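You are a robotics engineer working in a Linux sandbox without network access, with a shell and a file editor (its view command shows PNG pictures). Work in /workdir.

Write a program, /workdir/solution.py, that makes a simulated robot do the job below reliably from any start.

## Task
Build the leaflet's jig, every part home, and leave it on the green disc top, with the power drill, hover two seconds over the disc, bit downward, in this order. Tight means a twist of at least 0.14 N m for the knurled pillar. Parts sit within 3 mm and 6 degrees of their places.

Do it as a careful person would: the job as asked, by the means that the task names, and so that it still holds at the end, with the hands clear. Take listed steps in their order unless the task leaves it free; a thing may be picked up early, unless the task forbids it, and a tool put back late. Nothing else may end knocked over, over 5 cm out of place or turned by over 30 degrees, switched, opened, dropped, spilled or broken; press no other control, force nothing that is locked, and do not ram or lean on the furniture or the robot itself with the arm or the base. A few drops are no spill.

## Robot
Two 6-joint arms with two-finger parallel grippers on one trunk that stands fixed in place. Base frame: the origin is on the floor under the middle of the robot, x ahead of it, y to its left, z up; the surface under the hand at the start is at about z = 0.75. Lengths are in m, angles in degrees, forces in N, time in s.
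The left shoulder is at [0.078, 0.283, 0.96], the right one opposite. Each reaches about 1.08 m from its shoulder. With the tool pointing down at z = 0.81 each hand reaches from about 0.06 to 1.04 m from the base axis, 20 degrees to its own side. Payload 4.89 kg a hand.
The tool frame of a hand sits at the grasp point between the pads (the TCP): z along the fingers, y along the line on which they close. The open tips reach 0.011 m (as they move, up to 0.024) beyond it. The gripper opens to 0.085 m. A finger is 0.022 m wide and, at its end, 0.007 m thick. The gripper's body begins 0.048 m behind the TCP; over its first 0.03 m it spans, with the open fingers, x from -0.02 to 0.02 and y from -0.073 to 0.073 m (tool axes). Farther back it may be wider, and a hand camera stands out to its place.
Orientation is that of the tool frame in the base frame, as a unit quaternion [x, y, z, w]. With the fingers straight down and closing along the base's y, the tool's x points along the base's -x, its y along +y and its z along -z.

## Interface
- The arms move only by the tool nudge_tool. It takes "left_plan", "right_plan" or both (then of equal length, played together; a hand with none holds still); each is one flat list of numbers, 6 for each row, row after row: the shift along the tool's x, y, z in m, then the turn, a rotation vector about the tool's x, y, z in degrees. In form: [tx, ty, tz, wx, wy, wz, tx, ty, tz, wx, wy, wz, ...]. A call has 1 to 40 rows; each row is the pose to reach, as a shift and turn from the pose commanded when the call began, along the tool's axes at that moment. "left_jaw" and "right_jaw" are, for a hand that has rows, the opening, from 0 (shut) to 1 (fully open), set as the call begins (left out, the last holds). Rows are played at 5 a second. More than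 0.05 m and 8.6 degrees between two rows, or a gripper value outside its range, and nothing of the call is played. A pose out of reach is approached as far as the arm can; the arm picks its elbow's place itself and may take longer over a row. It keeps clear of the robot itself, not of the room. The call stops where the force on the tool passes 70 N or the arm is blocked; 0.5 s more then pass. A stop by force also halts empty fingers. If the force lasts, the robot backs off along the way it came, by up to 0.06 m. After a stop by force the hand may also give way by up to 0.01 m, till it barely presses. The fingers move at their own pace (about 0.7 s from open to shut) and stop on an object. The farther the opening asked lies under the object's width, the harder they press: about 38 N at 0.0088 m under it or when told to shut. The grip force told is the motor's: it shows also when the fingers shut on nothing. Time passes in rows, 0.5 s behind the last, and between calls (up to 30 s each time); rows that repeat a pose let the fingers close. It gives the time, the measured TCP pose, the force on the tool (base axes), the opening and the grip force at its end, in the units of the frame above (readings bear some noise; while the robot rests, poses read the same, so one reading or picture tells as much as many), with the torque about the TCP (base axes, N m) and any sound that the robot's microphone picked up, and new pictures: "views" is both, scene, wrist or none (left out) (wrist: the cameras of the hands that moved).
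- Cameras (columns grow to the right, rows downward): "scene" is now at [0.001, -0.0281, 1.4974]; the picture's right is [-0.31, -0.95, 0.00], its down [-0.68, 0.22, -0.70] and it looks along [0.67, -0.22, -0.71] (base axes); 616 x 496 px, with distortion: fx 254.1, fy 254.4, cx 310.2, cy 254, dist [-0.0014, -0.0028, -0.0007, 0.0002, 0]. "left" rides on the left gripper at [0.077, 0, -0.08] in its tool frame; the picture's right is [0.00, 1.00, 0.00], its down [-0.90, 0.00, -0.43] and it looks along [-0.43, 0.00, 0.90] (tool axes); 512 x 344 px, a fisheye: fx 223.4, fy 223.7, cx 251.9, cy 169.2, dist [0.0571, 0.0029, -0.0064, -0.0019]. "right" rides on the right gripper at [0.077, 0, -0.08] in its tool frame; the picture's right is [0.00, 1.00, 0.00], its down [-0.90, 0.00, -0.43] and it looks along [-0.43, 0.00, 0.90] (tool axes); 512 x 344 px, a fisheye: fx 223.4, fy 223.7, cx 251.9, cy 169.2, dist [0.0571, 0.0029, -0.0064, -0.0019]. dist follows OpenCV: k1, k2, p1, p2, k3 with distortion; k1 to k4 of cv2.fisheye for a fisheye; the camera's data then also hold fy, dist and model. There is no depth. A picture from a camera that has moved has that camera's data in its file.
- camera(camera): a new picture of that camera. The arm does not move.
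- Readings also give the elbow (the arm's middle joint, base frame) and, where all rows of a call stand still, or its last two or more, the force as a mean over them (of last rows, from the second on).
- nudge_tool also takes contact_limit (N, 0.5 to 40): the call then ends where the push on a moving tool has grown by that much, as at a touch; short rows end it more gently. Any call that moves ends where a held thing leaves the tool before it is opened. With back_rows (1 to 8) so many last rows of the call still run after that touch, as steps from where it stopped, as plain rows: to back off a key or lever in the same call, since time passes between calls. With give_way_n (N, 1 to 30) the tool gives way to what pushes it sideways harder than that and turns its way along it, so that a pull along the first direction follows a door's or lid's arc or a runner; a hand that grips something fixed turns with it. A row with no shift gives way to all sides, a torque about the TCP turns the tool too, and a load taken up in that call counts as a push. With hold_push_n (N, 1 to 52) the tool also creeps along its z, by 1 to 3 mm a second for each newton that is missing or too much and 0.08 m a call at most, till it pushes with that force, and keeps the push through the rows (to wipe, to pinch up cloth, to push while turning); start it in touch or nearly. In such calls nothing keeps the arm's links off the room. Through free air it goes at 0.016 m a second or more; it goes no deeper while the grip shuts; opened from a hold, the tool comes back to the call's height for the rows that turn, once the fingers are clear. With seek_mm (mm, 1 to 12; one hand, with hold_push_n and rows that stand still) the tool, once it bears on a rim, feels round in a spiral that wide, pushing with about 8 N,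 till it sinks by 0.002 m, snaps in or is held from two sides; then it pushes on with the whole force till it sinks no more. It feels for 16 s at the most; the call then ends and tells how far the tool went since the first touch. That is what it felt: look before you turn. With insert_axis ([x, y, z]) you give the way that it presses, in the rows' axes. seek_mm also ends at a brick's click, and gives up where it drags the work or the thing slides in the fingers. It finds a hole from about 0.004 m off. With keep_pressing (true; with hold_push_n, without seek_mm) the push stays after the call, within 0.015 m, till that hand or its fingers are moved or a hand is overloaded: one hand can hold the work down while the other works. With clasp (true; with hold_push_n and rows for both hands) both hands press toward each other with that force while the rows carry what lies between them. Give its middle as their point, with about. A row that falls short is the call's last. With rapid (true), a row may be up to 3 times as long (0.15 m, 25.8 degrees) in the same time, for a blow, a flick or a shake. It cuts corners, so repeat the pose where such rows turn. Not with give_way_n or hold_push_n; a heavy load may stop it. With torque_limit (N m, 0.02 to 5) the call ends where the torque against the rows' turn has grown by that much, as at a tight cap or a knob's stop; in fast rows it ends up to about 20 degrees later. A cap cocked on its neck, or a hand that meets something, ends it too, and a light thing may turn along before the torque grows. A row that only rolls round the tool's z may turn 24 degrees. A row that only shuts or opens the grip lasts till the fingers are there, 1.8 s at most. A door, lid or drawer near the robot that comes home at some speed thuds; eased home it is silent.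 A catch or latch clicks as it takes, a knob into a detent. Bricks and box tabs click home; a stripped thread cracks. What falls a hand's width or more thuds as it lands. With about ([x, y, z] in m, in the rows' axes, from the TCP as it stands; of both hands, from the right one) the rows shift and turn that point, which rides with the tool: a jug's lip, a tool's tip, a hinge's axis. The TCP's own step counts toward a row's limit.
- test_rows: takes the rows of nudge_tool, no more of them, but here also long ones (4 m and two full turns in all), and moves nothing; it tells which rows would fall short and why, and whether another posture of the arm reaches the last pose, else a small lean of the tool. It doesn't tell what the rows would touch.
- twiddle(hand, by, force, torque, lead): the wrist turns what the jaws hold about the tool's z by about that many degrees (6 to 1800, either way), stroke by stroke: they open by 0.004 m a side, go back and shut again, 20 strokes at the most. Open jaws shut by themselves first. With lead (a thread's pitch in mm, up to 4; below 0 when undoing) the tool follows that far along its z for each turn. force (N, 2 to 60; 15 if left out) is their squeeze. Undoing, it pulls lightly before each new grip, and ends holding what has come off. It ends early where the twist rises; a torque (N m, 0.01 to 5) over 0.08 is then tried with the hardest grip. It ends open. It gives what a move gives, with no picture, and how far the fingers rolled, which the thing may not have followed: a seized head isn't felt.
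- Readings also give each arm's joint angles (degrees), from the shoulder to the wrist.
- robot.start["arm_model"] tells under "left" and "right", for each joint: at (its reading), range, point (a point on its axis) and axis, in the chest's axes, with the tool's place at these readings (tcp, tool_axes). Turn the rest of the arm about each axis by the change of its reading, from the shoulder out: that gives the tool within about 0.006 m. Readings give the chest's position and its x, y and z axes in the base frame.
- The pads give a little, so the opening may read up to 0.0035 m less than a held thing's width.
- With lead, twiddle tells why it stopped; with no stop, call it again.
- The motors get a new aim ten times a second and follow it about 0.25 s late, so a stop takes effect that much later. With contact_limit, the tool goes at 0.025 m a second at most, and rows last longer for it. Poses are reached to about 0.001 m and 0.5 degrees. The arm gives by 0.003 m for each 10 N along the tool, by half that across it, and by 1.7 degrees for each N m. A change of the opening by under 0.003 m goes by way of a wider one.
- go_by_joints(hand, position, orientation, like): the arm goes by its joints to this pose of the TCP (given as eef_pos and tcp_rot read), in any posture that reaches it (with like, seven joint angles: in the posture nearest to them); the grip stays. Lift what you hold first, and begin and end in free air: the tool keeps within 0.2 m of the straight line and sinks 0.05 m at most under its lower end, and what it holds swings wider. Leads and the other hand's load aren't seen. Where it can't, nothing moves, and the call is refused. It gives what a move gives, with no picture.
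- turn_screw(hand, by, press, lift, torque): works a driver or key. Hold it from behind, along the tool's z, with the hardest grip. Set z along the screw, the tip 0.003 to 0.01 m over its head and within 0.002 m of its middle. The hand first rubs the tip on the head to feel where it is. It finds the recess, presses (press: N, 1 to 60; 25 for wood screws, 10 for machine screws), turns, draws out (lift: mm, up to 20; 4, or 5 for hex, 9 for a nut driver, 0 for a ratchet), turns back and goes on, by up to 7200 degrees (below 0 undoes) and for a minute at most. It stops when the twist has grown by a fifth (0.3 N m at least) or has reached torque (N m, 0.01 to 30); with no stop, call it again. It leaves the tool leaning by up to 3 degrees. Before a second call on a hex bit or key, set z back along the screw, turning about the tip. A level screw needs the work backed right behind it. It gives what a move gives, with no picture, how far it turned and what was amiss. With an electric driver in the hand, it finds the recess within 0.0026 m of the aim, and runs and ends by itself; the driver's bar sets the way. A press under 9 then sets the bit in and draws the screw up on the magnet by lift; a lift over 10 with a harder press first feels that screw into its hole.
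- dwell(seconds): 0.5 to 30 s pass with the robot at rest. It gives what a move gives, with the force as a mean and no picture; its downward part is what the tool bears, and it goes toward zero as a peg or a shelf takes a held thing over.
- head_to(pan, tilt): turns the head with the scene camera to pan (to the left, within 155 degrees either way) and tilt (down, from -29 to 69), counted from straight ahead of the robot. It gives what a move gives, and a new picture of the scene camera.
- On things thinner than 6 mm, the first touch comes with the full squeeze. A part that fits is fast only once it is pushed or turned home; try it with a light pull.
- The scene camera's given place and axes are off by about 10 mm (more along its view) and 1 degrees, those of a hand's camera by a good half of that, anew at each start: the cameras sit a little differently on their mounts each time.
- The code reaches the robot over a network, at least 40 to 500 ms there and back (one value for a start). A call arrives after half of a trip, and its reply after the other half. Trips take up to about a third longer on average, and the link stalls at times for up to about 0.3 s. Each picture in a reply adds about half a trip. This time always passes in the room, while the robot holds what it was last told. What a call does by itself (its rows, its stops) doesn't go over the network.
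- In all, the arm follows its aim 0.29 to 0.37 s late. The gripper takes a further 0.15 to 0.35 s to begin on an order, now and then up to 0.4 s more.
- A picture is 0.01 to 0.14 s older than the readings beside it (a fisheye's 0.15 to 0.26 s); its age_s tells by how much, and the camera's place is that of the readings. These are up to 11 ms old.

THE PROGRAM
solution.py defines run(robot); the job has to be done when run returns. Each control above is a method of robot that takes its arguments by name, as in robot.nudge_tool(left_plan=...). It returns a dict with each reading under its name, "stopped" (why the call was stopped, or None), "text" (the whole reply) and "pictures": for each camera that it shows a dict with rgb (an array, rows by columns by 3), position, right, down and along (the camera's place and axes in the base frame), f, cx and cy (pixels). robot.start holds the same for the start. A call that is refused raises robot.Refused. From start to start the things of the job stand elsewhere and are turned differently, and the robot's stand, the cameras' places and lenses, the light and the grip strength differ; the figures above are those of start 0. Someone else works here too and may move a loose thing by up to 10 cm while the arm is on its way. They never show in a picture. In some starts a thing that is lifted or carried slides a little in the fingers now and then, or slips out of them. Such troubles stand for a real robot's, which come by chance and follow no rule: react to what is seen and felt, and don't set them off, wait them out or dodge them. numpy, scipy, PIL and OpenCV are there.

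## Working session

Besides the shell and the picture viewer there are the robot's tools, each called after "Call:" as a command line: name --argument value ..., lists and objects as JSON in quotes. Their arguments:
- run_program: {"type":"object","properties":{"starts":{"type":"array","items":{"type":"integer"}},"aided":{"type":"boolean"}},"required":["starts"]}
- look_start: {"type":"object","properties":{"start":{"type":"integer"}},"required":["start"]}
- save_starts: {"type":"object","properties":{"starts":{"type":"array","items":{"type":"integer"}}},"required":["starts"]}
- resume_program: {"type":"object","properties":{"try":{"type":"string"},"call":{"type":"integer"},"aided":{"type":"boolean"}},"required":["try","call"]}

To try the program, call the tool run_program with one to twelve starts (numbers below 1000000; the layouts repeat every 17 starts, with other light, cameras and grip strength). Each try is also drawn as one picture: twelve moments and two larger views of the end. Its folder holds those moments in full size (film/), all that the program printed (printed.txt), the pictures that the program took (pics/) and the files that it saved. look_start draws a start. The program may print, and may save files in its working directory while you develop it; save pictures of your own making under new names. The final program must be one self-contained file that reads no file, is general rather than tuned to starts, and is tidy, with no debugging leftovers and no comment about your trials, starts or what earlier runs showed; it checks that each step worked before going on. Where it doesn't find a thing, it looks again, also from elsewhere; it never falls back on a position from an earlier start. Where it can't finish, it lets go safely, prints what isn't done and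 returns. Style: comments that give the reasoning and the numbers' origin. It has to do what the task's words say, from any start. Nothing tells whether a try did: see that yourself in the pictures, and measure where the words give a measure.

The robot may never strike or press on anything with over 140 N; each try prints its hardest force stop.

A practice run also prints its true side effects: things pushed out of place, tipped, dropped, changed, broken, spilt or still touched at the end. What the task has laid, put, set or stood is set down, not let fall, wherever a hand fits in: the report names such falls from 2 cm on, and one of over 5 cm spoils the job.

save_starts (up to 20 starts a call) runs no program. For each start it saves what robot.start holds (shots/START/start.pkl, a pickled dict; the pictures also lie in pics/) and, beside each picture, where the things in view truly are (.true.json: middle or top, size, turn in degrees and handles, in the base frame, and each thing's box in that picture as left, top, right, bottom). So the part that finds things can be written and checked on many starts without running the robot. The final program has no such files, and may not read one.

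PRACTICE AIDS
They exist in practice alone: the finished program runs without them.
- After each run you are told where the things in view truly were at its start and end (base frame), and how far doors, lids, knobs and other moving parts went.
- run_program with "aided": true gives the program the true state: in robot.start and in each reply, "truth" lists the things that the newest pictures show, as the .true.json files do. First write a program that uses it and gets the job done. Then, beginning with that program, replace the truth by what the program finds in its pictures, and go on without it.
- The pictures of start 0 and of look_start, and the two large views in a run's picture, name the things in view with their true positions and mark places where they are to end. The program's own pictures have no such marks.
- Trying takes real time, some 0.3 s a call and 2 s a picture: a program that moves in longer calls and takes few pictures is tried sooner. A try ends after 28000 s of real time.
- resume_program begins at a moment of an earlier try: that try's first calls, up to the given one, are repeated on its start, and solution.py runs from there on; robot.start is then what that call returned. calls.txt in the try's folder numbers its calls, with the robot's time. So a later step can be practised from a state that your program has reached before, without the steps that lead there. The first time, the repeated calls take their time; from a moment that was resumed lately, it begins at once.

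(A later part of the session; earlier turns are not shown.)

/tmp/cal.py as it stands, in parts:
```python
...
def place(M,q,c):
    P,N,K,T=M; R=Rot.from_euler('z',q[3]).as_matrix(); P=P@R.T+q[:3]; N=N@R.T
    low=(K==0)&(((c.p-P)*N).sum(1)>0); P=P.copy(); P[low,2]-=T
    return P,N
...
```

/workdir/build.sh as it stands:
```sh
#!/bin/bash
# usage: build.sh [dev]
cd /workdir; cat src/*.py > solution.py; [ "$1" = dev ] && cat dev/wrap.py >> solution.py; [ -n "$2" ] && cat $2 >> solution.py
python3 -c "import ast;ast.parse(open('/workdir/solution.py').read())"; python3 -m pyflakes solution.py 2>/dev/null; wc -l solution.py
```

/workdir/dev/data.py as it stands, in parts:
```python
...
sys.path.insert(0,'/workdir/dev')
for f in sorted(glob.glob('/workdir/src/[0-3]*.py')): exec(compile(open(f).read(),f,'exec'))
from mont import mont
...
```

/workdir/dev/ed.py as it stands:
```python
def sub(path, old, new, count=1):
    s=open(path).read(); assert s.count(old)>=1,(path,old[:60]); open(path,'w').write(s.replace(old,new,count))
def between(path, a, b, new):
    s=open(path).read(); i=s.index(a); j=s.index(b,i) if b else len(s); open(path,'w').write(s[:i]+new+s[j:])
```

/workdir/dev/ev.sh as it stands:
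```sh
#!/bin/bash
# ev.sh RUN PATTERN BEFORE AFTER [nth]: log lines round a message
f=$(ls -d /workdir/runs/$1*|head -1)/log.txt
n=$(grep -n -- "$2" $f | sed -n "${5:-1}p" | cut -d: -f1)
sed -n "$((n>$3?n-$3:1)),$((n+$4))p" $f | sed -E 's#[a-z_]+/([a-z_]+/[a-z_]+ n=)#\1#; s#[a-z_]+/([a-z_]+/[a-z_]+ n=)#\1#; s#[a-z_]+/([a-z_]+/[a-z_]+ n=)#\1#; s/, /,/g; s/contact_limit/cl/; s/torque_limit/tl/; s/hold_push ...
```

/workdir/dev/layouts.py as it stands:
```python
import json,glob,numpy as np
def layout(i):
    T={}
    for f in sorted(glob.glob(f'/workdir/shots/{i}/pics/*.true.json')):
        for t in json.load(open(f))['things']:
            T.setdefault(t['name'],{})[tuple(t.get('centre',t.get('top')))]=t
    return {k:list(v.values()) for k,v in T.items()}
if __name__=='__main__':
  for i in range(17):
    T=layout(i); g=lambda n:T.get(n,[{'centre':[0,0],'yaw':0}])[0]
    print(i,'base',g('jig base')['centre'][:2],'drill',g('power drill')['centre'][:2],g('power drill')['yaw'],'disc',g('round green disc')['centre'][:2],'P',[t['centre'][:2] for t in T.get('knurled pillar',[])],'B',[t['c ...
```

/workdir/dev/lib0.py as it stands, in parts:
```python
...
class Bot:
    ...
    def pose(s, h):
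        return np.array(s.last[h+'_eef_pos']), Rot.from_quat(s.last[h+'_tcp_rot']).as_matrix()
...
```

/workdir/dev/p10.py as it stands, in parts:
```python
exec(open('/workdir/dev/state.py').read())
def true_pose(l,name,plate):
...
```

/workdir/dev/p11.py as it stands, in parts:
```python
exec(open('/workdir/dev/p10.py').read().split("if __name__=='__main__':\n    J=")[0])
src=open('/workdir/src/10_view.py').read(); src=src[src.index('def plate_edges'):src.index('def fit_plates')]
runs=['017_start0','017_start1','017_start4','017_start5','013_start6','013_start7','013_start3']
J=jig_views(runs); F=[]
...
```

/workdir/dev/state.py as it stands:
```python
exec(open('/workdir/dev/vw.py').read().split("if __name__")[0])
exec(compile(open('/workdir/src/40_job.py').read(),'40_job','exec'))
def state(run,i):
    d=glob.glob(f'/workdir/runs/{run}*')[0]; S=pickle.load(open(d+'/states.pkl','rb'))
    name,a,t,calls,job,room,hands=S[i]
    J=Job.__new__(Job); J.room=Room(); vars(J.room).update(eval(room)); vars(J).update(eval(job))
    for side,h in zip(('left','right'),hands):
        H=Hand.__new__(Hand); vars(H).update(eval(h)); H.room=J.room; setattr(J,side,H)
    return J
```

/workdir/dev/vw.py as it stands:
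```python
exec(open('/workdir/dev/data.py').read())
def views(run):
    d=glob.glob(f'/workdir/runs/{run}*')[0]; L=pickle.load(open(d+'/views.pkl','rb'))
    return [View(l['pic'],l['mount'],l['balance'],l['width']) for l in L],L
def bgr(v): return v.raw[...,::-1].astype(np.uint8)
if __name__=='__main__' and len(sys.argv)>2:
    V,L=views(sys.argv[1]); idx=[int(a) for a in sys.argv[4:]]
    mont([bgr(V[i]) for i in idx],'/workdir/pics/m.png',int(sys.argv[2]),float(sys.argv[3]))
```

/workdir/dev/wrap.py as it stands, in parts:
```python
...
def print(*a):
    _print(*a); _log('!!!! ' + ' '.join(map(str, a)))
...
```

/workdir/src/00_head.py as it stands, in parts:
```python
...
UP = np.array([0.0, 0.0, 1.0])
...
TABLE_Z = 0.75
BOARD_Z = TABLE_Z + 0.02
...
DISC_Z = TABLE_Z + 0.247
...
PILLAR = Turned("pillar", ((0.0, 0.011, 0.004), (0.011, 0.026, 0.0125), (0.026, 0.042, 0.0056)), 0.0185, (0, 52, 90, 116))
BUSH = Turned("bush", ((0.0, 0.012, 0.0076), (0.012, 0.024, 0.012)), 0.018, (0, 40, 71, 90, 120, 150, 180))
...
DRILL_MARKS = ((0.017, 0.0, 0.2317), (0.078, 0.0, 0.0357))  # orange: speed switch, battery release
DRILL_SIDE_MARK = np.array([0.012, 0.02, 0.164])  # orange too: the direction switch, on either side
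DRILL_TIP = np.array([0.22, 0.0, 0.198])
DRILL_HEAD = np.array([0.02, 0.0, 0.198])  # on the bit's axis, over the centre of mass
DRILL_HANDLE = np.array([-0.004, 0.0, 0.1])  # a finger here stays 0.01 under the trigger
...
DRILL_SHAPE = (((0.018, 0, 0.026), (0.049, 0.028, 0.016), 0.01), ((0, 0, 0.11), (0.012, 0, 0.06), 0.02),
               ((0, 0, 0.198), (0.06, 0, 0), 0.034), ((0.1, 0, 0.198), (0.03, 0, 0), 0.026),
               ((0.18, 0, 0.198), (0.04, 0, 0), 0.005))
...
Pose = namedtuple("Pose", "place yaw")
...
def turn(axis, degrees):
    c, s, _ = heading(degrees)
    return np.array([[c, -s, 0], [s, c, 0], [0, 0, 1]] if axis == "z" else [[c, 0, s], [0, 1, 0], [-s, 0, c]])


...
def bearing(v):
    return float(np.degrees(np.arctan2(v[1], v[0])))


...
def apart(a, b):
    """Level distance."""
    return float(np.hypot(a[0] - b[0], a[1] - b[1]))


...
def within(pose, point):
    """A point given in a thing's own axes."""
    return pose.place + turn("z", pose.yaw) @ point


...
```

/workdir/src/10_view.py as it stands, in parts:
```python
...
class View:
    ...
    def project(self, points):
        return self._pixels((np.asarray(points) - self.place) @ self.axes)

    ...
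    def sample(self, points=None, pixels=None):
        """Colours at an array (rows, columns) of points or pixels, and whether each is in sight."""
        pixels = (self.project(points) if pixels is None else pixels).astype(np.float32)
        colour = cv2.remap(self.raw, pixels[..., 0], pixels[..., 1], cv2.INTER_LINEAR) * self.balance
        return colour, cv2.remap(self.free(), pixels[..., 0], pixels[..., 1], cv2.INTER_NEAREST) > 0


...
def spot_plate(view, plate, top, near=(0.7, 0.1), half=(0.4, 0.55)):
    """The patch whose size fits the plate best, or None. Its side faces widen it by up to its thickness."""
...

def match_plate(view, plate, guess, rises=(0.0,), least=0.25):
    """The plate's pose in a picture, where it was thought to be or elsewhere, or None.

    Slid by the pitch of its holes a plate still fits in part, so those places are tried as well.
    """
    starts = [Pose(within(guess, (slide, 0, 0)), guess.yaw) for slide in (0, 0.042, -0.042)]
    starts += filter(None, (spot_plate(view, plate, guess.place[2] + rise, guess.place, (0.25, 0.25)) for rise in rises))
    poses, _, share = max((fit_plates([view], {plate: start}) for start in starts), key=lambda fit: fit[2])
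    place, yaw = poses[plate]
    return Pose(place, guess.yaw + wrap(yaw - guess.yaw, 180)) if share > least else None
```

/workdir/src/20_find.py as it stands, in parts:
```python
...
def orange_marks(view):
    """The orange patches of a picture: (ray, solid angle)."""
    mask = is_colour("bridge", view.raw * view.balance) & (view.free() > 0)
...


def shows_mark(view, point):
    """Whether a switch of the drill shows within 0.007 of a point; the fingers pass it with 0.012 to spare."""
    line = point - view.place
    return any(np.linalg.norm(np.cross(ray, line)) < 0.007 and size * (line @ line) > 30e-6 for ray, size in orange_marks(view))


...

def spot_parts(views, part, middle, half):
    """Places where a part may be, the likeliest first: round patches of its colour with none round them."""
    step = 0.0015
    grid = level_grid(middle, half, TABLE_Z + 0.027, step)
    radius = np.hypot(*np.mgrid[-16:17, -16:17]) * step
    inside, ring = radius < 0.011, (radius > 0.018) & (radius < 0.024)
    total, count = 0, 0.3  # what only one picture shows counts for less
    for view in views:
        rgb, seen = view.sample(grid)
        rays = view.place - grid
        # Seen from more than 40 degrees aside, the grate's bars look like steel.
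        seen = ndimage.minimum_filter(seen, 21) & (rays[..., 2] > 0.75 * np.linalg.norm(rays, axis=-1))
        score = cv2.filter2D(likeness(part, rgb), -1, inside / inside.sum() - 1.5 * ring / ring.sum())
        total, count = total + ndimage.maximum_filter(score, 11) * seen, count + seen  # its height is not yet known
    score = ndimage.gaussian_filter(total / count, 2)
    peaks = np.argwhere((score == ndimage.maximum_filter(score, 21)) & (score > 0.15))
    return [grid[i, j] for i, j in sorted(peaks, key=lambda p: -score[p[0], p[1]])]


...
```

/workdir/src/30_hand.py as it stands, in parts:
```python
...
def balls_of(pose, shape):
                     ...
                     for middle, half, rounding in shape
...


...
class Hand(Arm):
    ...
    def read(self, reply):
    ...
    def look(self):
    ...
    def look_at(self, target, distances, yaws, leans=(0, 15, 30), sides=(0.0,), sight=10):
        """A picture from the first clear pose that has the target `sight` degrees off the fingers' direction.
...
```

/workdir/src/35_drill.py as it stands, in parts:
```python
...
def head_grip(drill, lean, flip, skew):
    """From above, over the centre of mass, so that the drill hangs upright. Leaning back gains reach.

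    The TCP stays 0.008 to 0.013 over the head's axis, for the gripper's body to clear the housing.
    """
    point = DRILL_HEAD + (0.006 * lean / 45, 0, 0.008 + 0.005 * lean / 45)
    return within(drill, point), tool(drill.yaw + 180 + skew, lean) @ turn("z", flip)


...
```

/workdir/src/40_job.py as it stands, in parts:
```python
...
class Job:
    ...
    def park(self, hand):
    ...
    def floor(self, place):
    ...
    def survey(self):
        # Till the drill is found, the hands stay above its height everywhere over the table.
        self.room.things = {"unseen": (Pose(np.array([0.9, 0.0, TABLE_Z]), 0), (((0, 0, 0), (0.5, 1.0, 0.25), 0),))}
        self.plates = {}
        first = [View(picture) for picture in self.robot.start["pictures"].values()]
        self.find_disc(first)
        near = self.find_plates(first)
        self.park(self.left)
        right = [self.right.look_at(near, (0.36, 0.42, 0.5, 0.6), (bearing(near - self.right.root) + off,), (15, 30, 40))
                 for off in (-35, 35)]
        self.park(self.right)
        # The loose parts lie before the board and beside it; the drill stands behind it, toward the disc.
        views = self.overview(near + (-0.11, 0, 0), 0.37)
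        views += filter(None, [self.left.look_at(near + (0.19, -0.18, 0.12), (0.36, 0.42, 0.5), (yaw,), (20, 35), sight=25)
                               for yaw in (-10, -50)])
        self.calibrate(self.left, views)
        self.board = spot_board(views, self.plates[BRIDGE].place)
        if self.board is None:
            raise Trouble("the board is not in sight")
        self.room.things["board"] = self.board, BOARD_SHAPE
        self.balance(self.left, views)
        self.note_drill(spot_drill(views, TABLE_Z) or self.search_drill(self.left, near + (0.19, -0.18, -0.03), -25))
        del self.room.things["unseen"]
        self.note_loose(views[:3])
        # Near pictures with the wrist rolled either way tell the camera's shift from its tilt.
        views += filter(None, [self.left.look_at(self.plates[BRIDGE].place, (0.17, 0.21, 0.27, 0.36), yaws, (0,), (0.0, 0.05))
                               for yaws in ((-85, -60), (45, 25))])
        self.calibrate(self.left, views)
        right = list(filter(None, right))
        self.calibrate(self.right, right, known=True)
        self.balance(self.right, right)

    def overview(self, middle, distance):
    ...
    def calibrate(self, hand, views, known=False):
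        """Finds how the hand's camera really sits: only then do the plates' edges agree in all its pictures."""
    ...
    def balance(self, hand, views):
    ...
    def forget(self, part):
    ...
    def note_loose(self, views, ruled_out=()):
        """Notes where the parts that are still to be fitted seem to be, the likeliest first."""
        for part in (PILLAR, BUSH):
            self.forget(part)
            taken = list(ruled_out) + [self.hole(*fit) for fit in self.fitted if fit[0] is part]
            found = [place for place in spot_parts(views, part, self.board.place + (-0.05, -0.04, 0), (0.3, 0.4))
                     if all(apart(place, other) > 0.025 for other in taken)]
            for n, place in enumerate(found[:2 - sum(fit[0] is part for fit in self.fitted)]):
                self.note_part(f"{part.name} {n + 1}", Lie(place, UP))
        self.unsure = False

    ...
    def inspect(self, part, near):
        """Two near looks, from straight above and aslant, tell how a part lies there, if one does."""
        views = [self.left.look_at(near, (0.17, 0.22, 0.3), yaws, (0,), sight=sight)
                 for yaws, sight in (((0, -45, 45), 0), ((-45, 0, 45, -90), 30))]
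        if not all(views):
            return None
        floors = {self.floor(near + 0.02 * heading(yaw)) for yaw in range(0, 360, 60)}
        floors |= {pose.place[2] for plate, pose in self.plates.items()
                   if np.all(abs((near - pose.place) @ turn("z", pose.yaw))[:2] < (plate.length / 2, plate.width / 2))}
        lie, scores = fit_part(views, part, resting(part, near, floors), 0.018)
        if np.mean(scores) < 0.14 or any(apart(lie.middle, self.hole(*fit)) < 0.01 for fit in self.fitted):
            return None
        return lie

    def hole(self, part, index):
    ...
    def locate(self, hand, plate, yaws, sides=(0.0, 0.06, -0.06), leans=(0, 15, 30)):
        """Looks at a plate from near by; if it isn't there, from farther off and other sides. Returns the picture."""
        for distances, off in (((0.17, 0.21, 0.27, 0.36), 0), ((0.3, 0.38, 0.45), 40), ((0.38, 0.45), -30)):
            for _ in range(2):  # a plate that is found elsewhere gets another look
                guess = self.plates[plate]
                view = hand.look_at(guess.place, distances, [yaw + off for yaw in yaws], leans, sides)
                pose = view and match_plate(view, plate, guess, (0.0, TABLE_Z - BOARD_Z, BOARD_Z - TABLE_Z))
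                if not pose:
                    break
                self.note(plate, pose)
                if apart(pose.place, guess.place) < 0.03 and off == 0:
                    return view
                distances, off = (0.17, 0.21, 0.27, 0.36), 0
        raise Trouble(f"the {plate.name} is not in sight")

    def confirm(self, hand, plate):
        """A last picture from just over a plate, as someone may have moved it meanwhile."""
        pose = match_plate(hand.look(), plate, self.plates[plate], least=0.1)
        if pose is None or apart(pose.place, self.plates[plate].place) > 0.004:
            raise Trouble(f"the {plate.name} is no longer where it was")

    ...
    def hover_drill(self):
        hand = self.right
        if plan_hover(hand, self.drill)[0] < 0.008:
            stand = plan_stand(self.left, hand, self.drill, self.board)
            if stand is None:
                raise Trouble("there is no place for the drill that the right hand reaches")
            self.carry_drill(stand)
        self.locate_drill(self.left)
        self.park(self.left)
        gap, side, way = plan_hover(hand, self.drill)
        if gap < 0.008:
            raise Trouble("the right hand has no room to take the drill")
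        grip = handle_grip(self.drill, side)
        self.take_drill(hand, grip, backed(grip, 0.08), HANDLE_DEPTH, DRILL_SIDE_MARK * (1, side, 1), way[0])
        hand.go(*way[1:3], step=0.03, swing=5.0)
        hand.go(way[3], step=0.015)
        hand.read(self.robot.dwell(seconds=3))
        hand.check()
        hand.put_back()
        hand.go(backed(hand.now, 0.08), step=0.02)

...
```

View /workdir/pics/m.png

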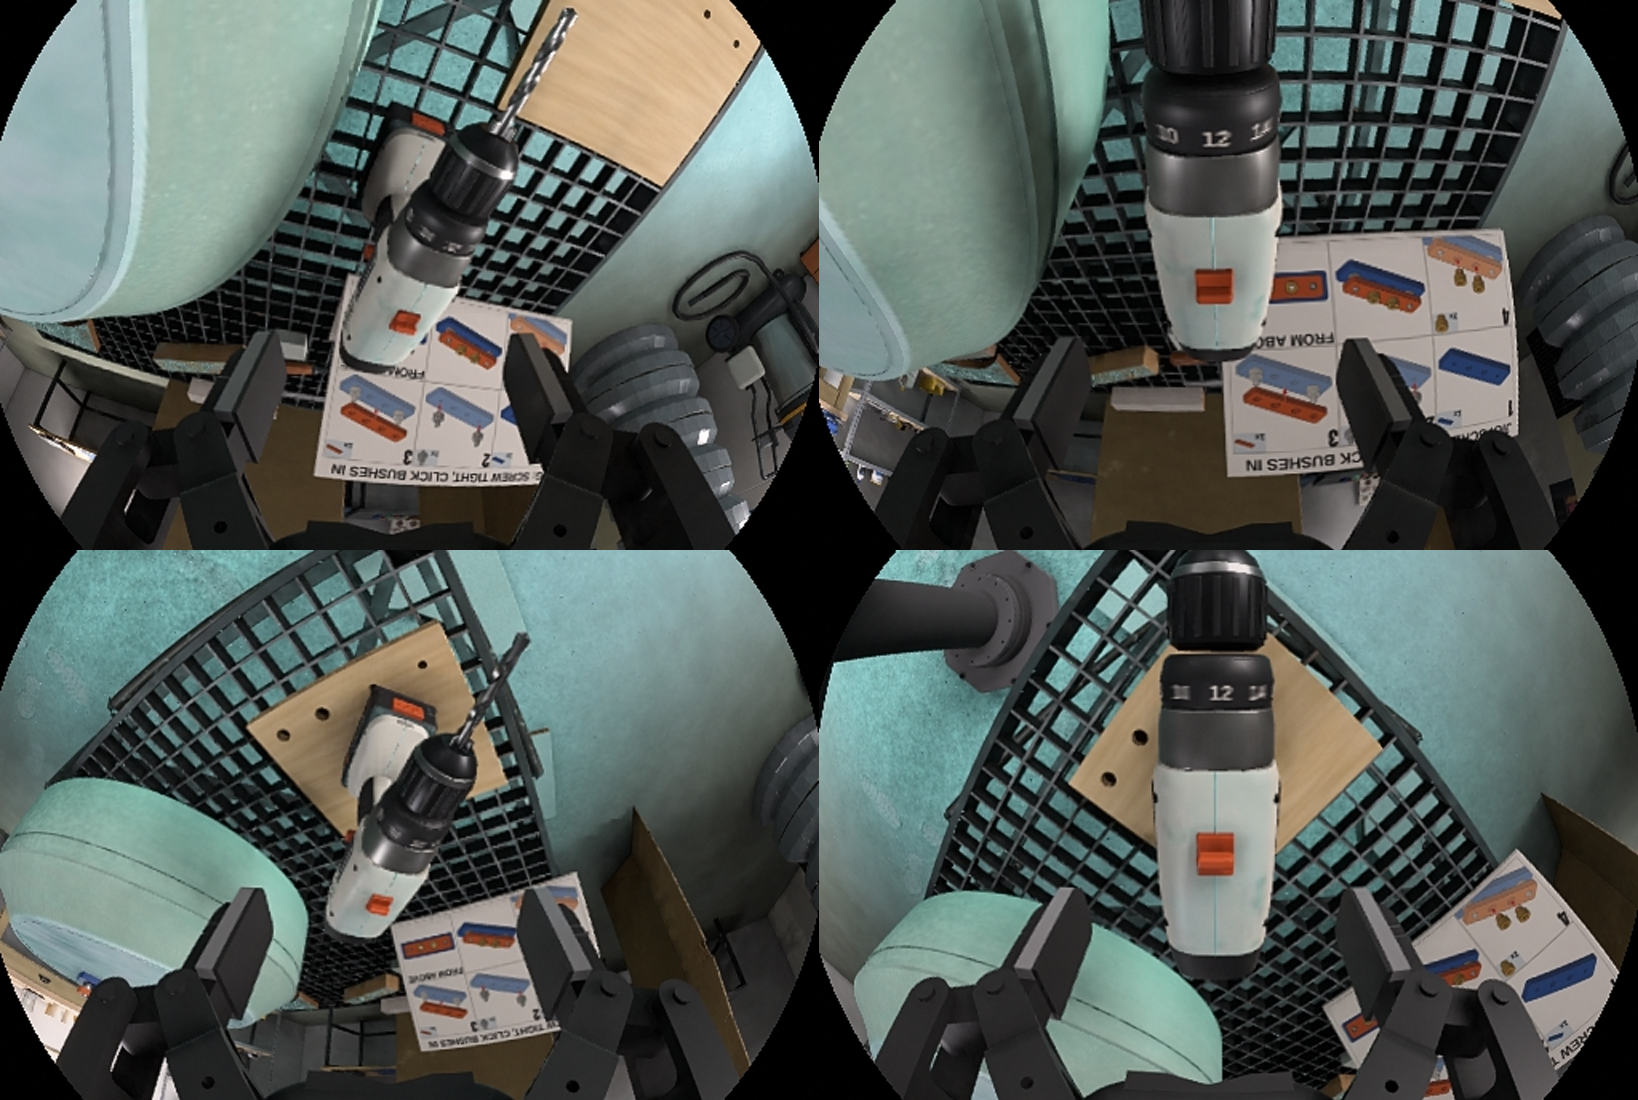

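```bash
cd /workdir && cat > dev/d1.py <<'EOF'
exec(open('/workdir/dev/state.py').read())
V,L=views('017_start1')
def ortho(v,pose,plane='top',y=0):
    xs=np.arange(-0.09,0.24,0.0003)
    if plane=='top':
        ys=np.arange(-0.05,0.05,0.0003); P=np.stack(np.meshgrid(xs,ys),-1); P=np.dstack([P,np.full(P.shape[:2],0.198)])
    else:
        zs=np.arange(0.25,-0.01,-0.0003); X,Z=np.meshgrid(xs,zs); P=np.dstack([X,np.full(X.shape,y),Z])
    W=P@turn('z',pose.yaw).T+pose.place
    rgb,_=v.sample(W); im=np.clip(rgb[...,::-1]*1.2,0,255).astype(np.uint8).copy()
    for x in np.arange(-0.08,0.24,0.02):
        c=int((x+0.09)/0.0003); cv2.line(im,(c,0),(c,im.shape[0]),(0,255,255) if abs(x)<1e-6 else (255,128,0),1); cv2.putText(im,f'{x*1000:.0f}',(c,12),0,0.4,(0,0,255))
    if plane=='top':
        for yy in (-0.03,0.03): r=int((yy+0.05)/0.0003); cv2.line(im,(0,r),(im.shape[1],r),(0,0,255),1)
    else:
        for z in np.arange(0,0.25,0.02): r=int((0.25-z)/0.0003); cv2.line(im,(0,r),(im.shape[1],r),(255,128,0),1); cv2.putText(im,f'{z*1000:.0f}',(2,r),0,0.4,(0,0,255))
    return im
a=ortho(V[64],Pose(np.array([0.7345,0.2674,0.77]),130.8))
b=ortho(V[59],Pose(np.array([0.9793,0.0634,0.75]),175.5))
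cv2.imwrite('/workdir/pics/m.png',np.vstack([a,b]))
EOF
python3 dev/d1.py; W=200 dev/ev.sh 017_start1 "no longer where" 12 22
```

```text
TRUE drill battery [0.705,0.303,0.796] yaw 131.0 tilt 180
spot_drill None 
spot_drill None 
635.4 l travel/go n=7  p=[0.672,0.4073,1.0923] yaw=-70.8 lean=20.1 F=[0.0,-0.5,0.9] T=[0.05,-0.03,0.02] w=0.0851 g=0.1 
view 81
spot_drill None 
spot_drill [0.7176,0.2896,0.77] 130.7 
638.4 l travel/go n=11  p=[0.4202,0.5188,1.2007] yaw=-0.1 lean=0.7 F=[0.6,-0.1,0.2] T=[0.0,0.04,0.01] w=0.0851 g=0.1 
643.4 r travel/go n=20 0.085 p=[0.5981,0.1406,0.9171] yaw=38.1 lean=63.9 F=[-0.1,0.3,-0.1] T=[-0.02,0.0,-0.03] w=0.0848 g=0.0 
644.8 r travel/go n=4 0.085 p=[0.6651,0.2397,0.9004] yaw=40.5 lean=67.8 F=[0.0,-0.2,0.4] T=[-0.02,-0.03,0.03] w=0.0848 g=0.0 
view 82
shows_mark False 
!!!! hover drill: the drill is no longer where it was
649.9 r travel/go n=20  p=[0.3538,-0.4515,1.1837] yaw=1.5 lean=3.4 F=[0.0,-0.4,-0.2] T=[0.01,0.02,-0.01] w=0.0848 g=0.1 
651.6 r travel/go n=5  p=[0.4186,-0.518,1.2029] yaw=-0.2 lean=0.4 F=[0.7,-0.4,-1.0] T=[0.03,0.03,-0.01] w=0.0848 g=0.2 
653.9 l travel/go n=8  p=[0.6187,0.3416,1.0924] yaw=-27.4 lean=19.5 F=[0.2,-0.8,0.8] T=[0.01,-0.02,-0.01] w=0.0851 g=0.1 
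view 83
spot_drill None 
spot_drill None 
656.1 l travel/go n=7  p=[0.6808,0.3976,1.0936] yaw=-71.3 lean=20.2 F=[-0.5,-0.3,-0.1] T=[0.0,-0.04,0.02] w=0.0851 g=0.0 
view 84
spot_drill None 
spot_drill [0.7183,0.2902,0.77] 131.1 
659.2 l travel/go n=11  p=[0.4238,0.5217,1.1983] yaw=-0.1 lean=0.7 F=[0.1,-0.6,0.6] T=[0.02,0.01,0.0] w=0.0851 g=0.1 
664.1 r travel/go n=20 0.085 p=[0.6004,0.1353,0.9167] yaw=38.8 lean=64.0 F=[-0.1,-0.5,0.5] T=[-0.03,0.0,-0.04] w=0.0848 g=0.1 
665.8 r travel/go n=5 0.085 p=[0.6655,0.2328,0.8973] yaw=40.6 lean=67.7 F=[-0.5,-0.5,0.7] T=[0.04,0.0,-0.01] w=0.0848 g=0.1 
view 85
shows_mark False 
!!!! hover drill: the drill is no longer where it was
667.4 r withdraw/go n=4  p=[0.6397,0.2066,0.9117] yaw=40.4 lean=67.4 F=[0.2,0.7,-0.4] T=[-0.04,0.0,0.0] w=0.0848 g=0.1 
668.6 r withdraw/go n=3  p=[0.613,0.1808,0.927] yaw=40.0 lean=67.2 F=[-0.2,-1.4,-0.2] T=[0.02,0.02,-0.02] w=0.0848 g=0.1 
==== return_drill () t=668.6
673.7 r travel/go n=20  p=[0.3438,-0.4936,1.203] yaw=-0.3 lean=0.1 F=[0.1,-0.2,0.3] T=[0.0,0.01,-0.03] w=0.0848 g=0.0 
674.9 r travel/go n=3  p=[0.4192,-0.5175,1.2024] yaw=-0.3 lean=0.3 F=[0.1,0.2,0.2] T=[0.02,0.01,0.01] w=0.0848 g=0.1 
677.3 l travel/go n=8  p=[0.6157,0.3402,1.0967] yaw=-26.9 lean=19.8 F=[-0.5,-0.8,0.9] T=[0.0,0.01,0.01] w=0.0851 g=0.1 
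```

View /workdir/pics/m.png

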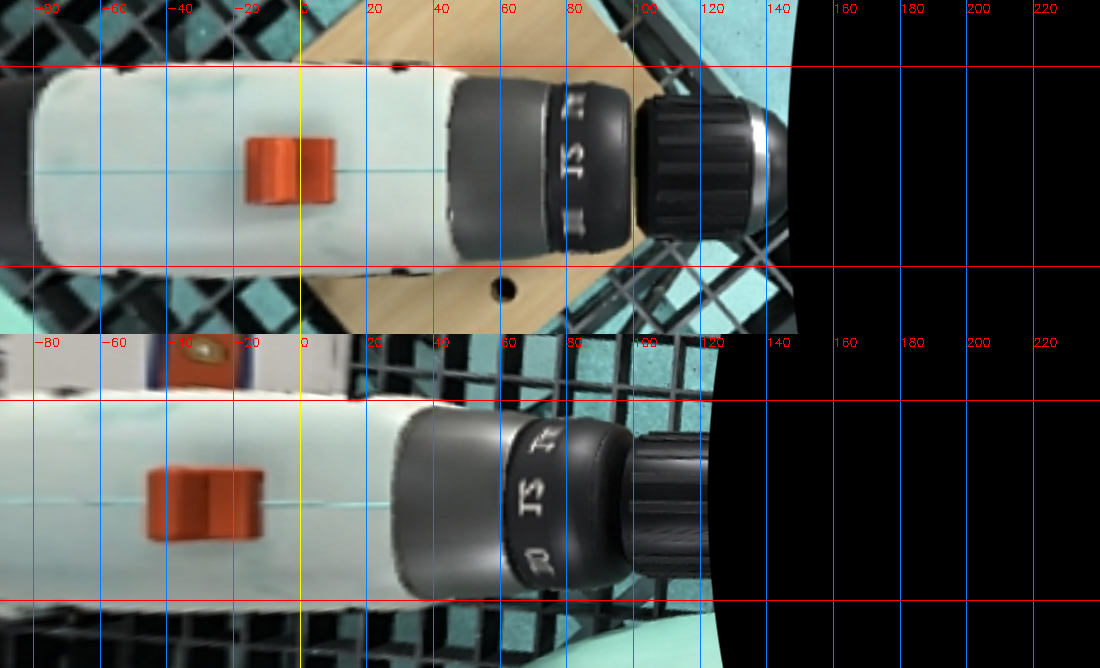

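```bash
cd /workdir && cat >> dev/d1.py <<'EOF'
pose=Pose(np.array([0.7176,0.2896,0.77]),130.7)
v=V[82]; im=cv2.resize(bgr(v),None,fx=2,fy=2)
for s in (1,-1):
    p=v.project(within(pose,DRILL_SIDE_MARK*(1,s,1)))*2; cv2.circle(im,(int(p[0]),int(p[1])),5,(0,255,0) if s>0 else (255,0,255),1)
    pt=within(pose,DRILL_SIDE_MARK*(1,s,1)); line=pt-v.place
    print(s,[(round(np.linalg.norm(np.cross(r,line)),4),round(sz*(line@line)*1e6)) for r,sz in orange_marks(v) if sz*(line@line)>5e-6])
c=ortho(v,pose,'side',0.02)
cv2.imwrite('/workdir/pics/m.png',np.hstack([cv2.resize(im,None,fx=c.shape[0]/im.shape[0],fy=c.shape[0]/im.shape[0])[:,200:1100],c[:,:700]]))
print(L[82]['mount'],L[82]['balance'])
EOF
python3 dev/d1.py
```

```text
1 [(np.float64(0.1314), 215), (np.float64(0.14), 1312), (np.float64(0.149), 208), (np.float64(0.1292), 128), (np.float64(0.1389), 114), (np.float64(0.0234), 401), (np.float64(0.008), 60)]
-1 [(np.float64(0.1473), 314), (np.float64(0.1662), 1923), (np.float64(0.1747), 305), (np.float64(0.148), 187), (np.float64(0.1209), 5), (np.float64(0.1634), 168), (np.float64(0.0233), 588), (np.float64(0.0243), 88)]
[-0.0039  0.0019 -0.0016 -0.0002 -0.0001 -0.0026] [1.0413 1.     0.9273]
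```

View /workdir/pics/m.png

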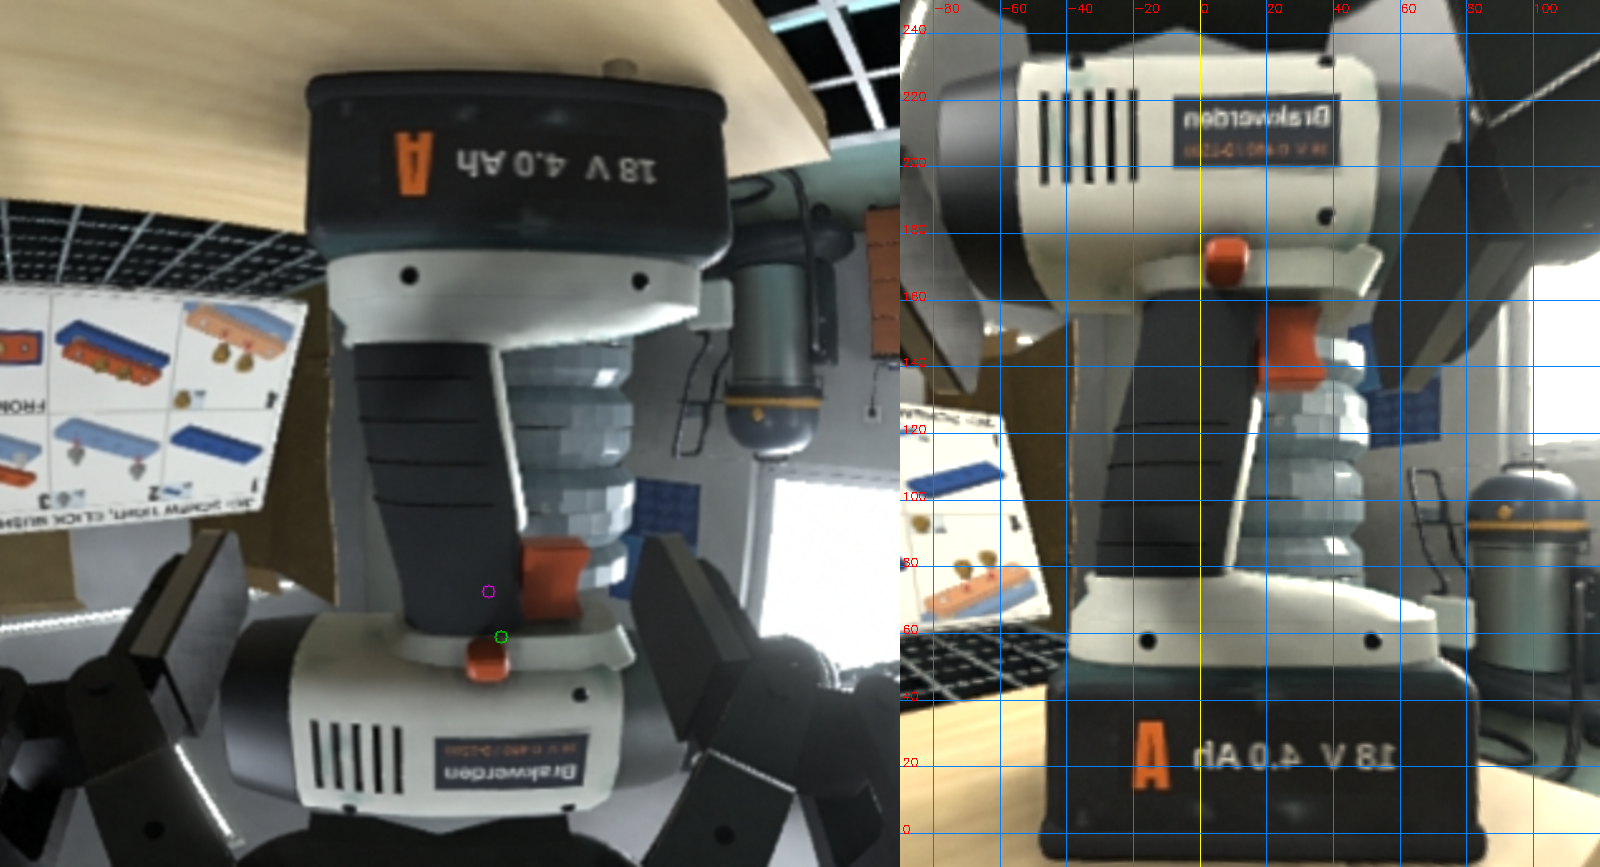

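```bash
cd /workdir && cat dev/ed.py && cat > dev/e20.py <<'EOF'
exec(open('/workdir/dev/ed.py').read())
H,V,F,A,D,G,J=['/workdir/src/'+n for n in ('00_head.py','10_view.py','20_find.py','30_hand.py','35_drill.py','36_jig.py','40_job.py')]
sub(H,'''DRILL_SIDE_MARK = np.array([0.012, 0.02, 0.164])  # orange too: the direction switch, on either side
''','''DRILL_TRIGGER = np.array([0.034, 0.0, 0.152])  # orange too
''')
sub(H,'''DRILL_HEAD = np.array([0.02, 0.0, 0.198])''','''DRILL_HEAD = np.array([0.026, 0.0, 0.198])''')
sub(D,'''    The TCP stays 0.008 to 0.013 over the head's axis, for the gripper's body to clear the housing.
    """
    point = DRILL_HEAD + (0.006 * lean / 45, 0, 0.008 + 0.005 * lean / 45)
''','''    The housing narrows toward the chuck, so the drill hangs on the pads' rear edges, 0.011 to 0.019 behind the
    TCP. The TCP stays 0.008 to 0.013 over the head's axis, for the gripper's body to clear the housing.
    """
    point = DRILL_HEAD + (np.interp(lean, (0, 30, 45), (0.011, 0.019, 0.014)), 0, 0.008 + 0.005 * lean / 45)
''')
sub(F,'''within 0.007 of a point; the fingers pass it with 0.012 to spare."""
    line = point - view.place
    return any(np.linalg.norm(np.cross(ray, line)) < 0.007 and''','''within 0.008 of a point; the fingers pass it with 0.012 to spare."""
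    line = point - view.place
    return any(np.linalg.norm(np.cross(ray, line)) < 0.008 and''')
sub(J,'DRILL_SIDE_MARK * (1, side, 1)','DRILL_TRIGGER')
between(V,'def match_plate','    poses, _, share = max(','''def match_plate(view, plate, guess, floor, least=0.25):
    """The plate's pose in a picture, where it was thought to be or elsewhere, or None. floor(place) is a height.

    Slid by the pitch of its holes a plate still fits in part, so those places are tried as well.
    """
    starts = [Pose(within(guess, (slide, 0, 0)), guess.yaw) for slide in (0, 0.042, -0.042)]
    for height in (TABLE_Z, BOARD_Z, DISC_Z):
        spot = spot_plate(view, plate, guess.place[2] - floor(guess.place) + height, guess.place, (0.25, 0.25))
        starts += [spot] if spot and floor(spot.place) == height else []
''')
sub(J,'match_plate(view, plate, guess, (0.0, TABLE_Z - BOARD_Z, BOARD_Z - TABLE_Z))','match_plate(view, plate, guess, self.floor)')
sub(J,'match_plate(hand.look(), plate, self.plates[plate], least=0.1)','match_plate(hand.look(), plate, self.plates[plate], self.floor, 0.1)')
# spot_parts: line of sight
sub(F,'''def spot_parts(views, part, middle, half):
    """Places where a part may be, the likeliest first: round patches of its colour with none round them."""''',
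'''def spot_parts(views, part, middle, half, known):
    """Places where a part may be, the likeliest first: round patches of its colour with none round them.

    `known` are balls round other things; what shows there belongs to them.
    """''')
sub(F,'''        rays = view.place - grid
        # Seen from more than 40 degrees aside, the grate's bars look like steel.
        seen = ndimage.minimum_filter(seen, 21) & (rays[..., 2] > 0.75 * np.linalg.norm(rays, axis=-1))
''','''        rays, lines = view.place - grid, view.place - known[:, :3]
        rays /= np.linalg.norm(rays, axis=-1, keepdims=True)
        # Seen from more than 40 degrees aside, the grate's bars look like steel.
        seen = ndimage.minimum_filter(seen, 21) & (rays[..., 2] > 0.75)
        seen &= np.all(rays @ lines.T < np.sqrt((lines ** 2).sum(1) - (known[:, 3] + 0.01) ** 2), -1)
''')
between(J,'        for part in (PILLAR, BUSH):\n            self.forget(part)','            for n, place in','''        known = np.vstack([balls_of(self.drill, DRILL_SHAPE)] + [(*self.hole(*fit) + UP * 0.008, 0.013) for fit in self.fitted])
        for part in (PILLAR, BUSH):
            self.forget(part)
            found = [place for place in spot_parts(views, part, self.board.place + (-0.05, -0.04, 0), (0.3, 0.4), known)
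                     if all(apart(place, other) > 0.025 for other in ruled_out)]
''')
sub(J,'''        if np.mean(scores) < 0.14 or any(''','''        if np.mean(scores) < 0.14 or min(scores) < 0.08 or any(''')
sub(J,'''        self.park(self.left)
        right = [self.right.look_at(near, (0.36, 0.42, 0.5, 0.6), (bearing(near - self.right.root) + off,), (15, 30, 40))
                 for off in (-35, 35)]
        self.park(self.right)
''','''        self.park(self.right)
''')
sub(J,'''        right = list(filter(None, right))
        self.calibrate(self.right, right, known=True)
        self.balance(self.right, right)
''','''        self.park(self.left)
        views = list(filter(None, [self.right.look_at(near, (0.2, 0.24, 0.3, 0.36, 0.44), bearing(near - self.right.root) + offs,
                                                      (0, 15, 30, 40)) for offs in np.array([(-60, -35, -20), (60, 35, 20)])]))
        self.park(self.right)
        self.calibrate(self.right, views, known=True)
        self.balance(self.right, views)
''')
EOF
python3 dev/e20.py && sed -n '/^def match_plate/,$p' src/10_view.py && cat dev/plan2.py && cat dev/data.py | head -40
```

```text
def sub(path, old, new, count=1):
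    s=open(path).read(); assert s.count(old)>=1,(path,old[:60]); open(path,'w').write(s.replace(old,new,count))
def between(path, a, b, new):
    s=open(path).read(); i=s.index(a); j=s.index(b,i) if b else len(s); open(path,'w').write(s[:i]+new+s[j:])
def match_plate(view, plate, guess, floor, least=0.25):
    """The plate's pose in a picture, where it was thought to be or elsewhere, or None. floor(place) is a height.

    Slid by the pitch of its holes a plate still fits in part, so those places are tried as well.
    """
    starts = [Pose(within(guess, (slide, 0, 0)), guess.yaw) for slide in (0, 0.042, -0.042)]
    for height in (TABLE_Z, BOARD_Z, DISC_Z):
        spot = spot_plate(view, plate, guess.place[2] - floor(guess.place) + height, guess.place, (0.25, 0.25))
        starts += [spot] if spot and floor(spot.place) == height else []
    poses, _, share = max((fit_plates([view], {plate: start}) for start in starts), key=lambda fit: fit[2])
    place, yaw = poses[plate]
    return Pose(place, guess.yaw + wrap(yaw - guess.yaw, 180)) if share > least else None
exec(open('/workdir/dev/data.py').read())
from layouts import layout
st=pickle.load(open('/workdir/shots/0/start.pkl','rb'))
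room=Room(); La,Ra=Arm(st,'left',room),Arm(st,'right',room)
for i in range(17):
    T=layout(i); b=np.array(T['jig base'][0]['centre']); D=T['power drill'][0]
    room.disc=at(T['round green disc'][0]['centre'],DISC_Z); d=Pose(at(D['centre'],TABLE_Z),D['yaw'])
    board=Pose(at(b+[-0.075,0,0],BOARD_Z),0)
    room.things={'board':(board,BOARD_SHAPE)}
    t0=time.time(); s=plan_stand(La,Ra,d,board)
    if s is None: print(i,'none'); continue
    a,style=plan_carry((La,Ra),d,s); h=plan_hover(Ra,s)
    print(i,(s.place-board.place)[:2].round(3),round(s.yaw),a.side,style,'hover gap %.3f side %d'%h[:2],'direct %.3f'%plan_hover(Ra,d)[0],'links %.3f'%room.gap(Ra.posture(*handle_grip(s,h[1]))[1]),[round(Ra.posture(*g)[0]) for g in h[2]],round(time.time()-t0,1))
import sys,pickle,glob,time,os
sys.path.insert(0,'/workdir/dev')
for f in sorted(glob.glob('/workdir/src/[0-3]*.py')): exec(compile(open(f).read(),f,'exec'))
from mont import mont
np.set_printoptions(precision=4,suppress=True,linewidth=160)
def load(run):
    L=pickle.load(open(run+'/log.pkl','rb'))
    T={}
    for l in L:
        for t in l[4] or []:
            if 'centre' in t: T.setdefault(t['name'],{})[tuple(t['centre'])]=t
    T={k:list(v.values()) for k,v in T.items()}
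    V=[(l[0],View(l[2],width=l[3][l[1]+'_width'] if l[1]!='scene' else 0.085)) for l in L]
    return V,T,L
def calib(V,T,tags=('survey','plates','low'),verbose=False):
    vs=[v for t,v in V if t in tags]
    poses={}
    for p in (BASE,BRIDGE):
        for v in vs[1:]:
            q=spot_plate(v,p,BOARD_Z+p.thick)
            if q: poses[p]=q; break
    t0=time.time(); poses,mount,share=fit_plates(vs,poses,np.zeros(6))
    if verbose: print(mount,round(share,2),[(np.round((poses[p].place-T['jig '+p.name][0]['centre']-UP*p.thick/2)*1000,2),round(wrap(poses[p].yaw-90,180),2)) for p in poses],round(time.time()-t0,1))
    for t,v in V:
        if t not in('disc','scene'): v.correct(mount); v._free=None
    return poses,mount
```

```bash
cd /workdir && OMP_NUM_THREADS=1 python3 dev/plan2.py && ./build.sh dev && python3 -c "import ast;ast.parse(open('solution.py').read())"
```

```text
0 [-0.032  0.042] 136 left (0, 0, 0) hover gap 0.036 side 1 direct -1.000 links 0.050 [-1, -1, -90, -90] 0.8
1 [-0.033  0.041] 131 left (20, 0, 0) hover gap 0.025 side 1 direct -1.000 links 0.031 [-1, -1, -90, -90] 0.7
2 [-0.03   0.044] 144 left (25, 0, 0) hover gap 0.036 side 1 direct -1.000 links 0.051 [-8, -9, -90, -90] 0.7
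3 [-0.033  0.042] 133 left (0, 0, 0) hover gap 0.036 side 1 direct -1.000 links 0.050 [-1, -1, -90, -90] 0.7
4 [-0.031  0.043] 140 left (30, 0, 0) hover gap 0.017 side 1 direct -1.000 links 0.029 [-9, -10, -90, -90] 0.7
5 [-0.031  0.044] 142 left (35, 180, 0) hover gap 0.036 side 1 direct -1.000 links 0.051 [-8, -9, -90, -90] 0.8
6 [-0.032  0.042] 136 left (0, 0, 0) hover gap 0.028 side 1 direct -1.000 links 0.045 [-1, -1, -90, -90] 0.7
7 [-0.001 -0.037] -86 right (25, 0, 0) hover gap 0.036 side -1 direct -1.000 links 0.055 [17, 17, 90, 90] 1.4
8 [-0.034  0.041] 127 left (35, 180, 0) hover gap 0.036 side 1 direct -1.000 links 0.050 [-1, -1, -90, -90] 0.7
9 [-0.033  0.042] 133 left (20, 0, 0) hover gap 0.026 side 1 direct -1.000 links 0.037 [-1, -1, -90, -90] 0.7
10 [-0.033  0.042] 133 left (15, 0, 0) hover gap 0.036 side 1 direct -1.000 links 0.050 [-1, -1, -90, -90] 0.7
11 [-0.033  0.042] 133 left (10, 0, 0) hover gap 0.036 side 1 direct -1.000 links 0.050 [-1, -1, -90, -90] 0.9
12 [-0.033  0.042] 132 left (15, 0, 0) hover gap 0.036 side 1 direct -1.000 links 0.050 [-1, -1, -90, -90] 1.0
13 [-0.032  0.042] 135 left (15, 0, 0) hover gap 0.036 side 1 direct -1.000 links 0.050 [-1, -1, -90, -90] 0.7
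14 [-0.03   0.045] 146 left (5, 0, 0) hover gap 0.017 side 1 direct -1.000 links 0.044 [-8, -9, -90, -90] 0.6
15 [-0.033  0.042] 132 left (15, 0, 0) hover gap 0.036 side 1 direct -1.000 links 0.050 [-1, -1, -90, -90] 0.9
16 [-0.032  0.042] 136 left (15, 0, 0) hover gap 0.036 side 1 direct -1.000 links 0.050 [-1, -1, -90, -90] 0.7
1687 solution.py
```

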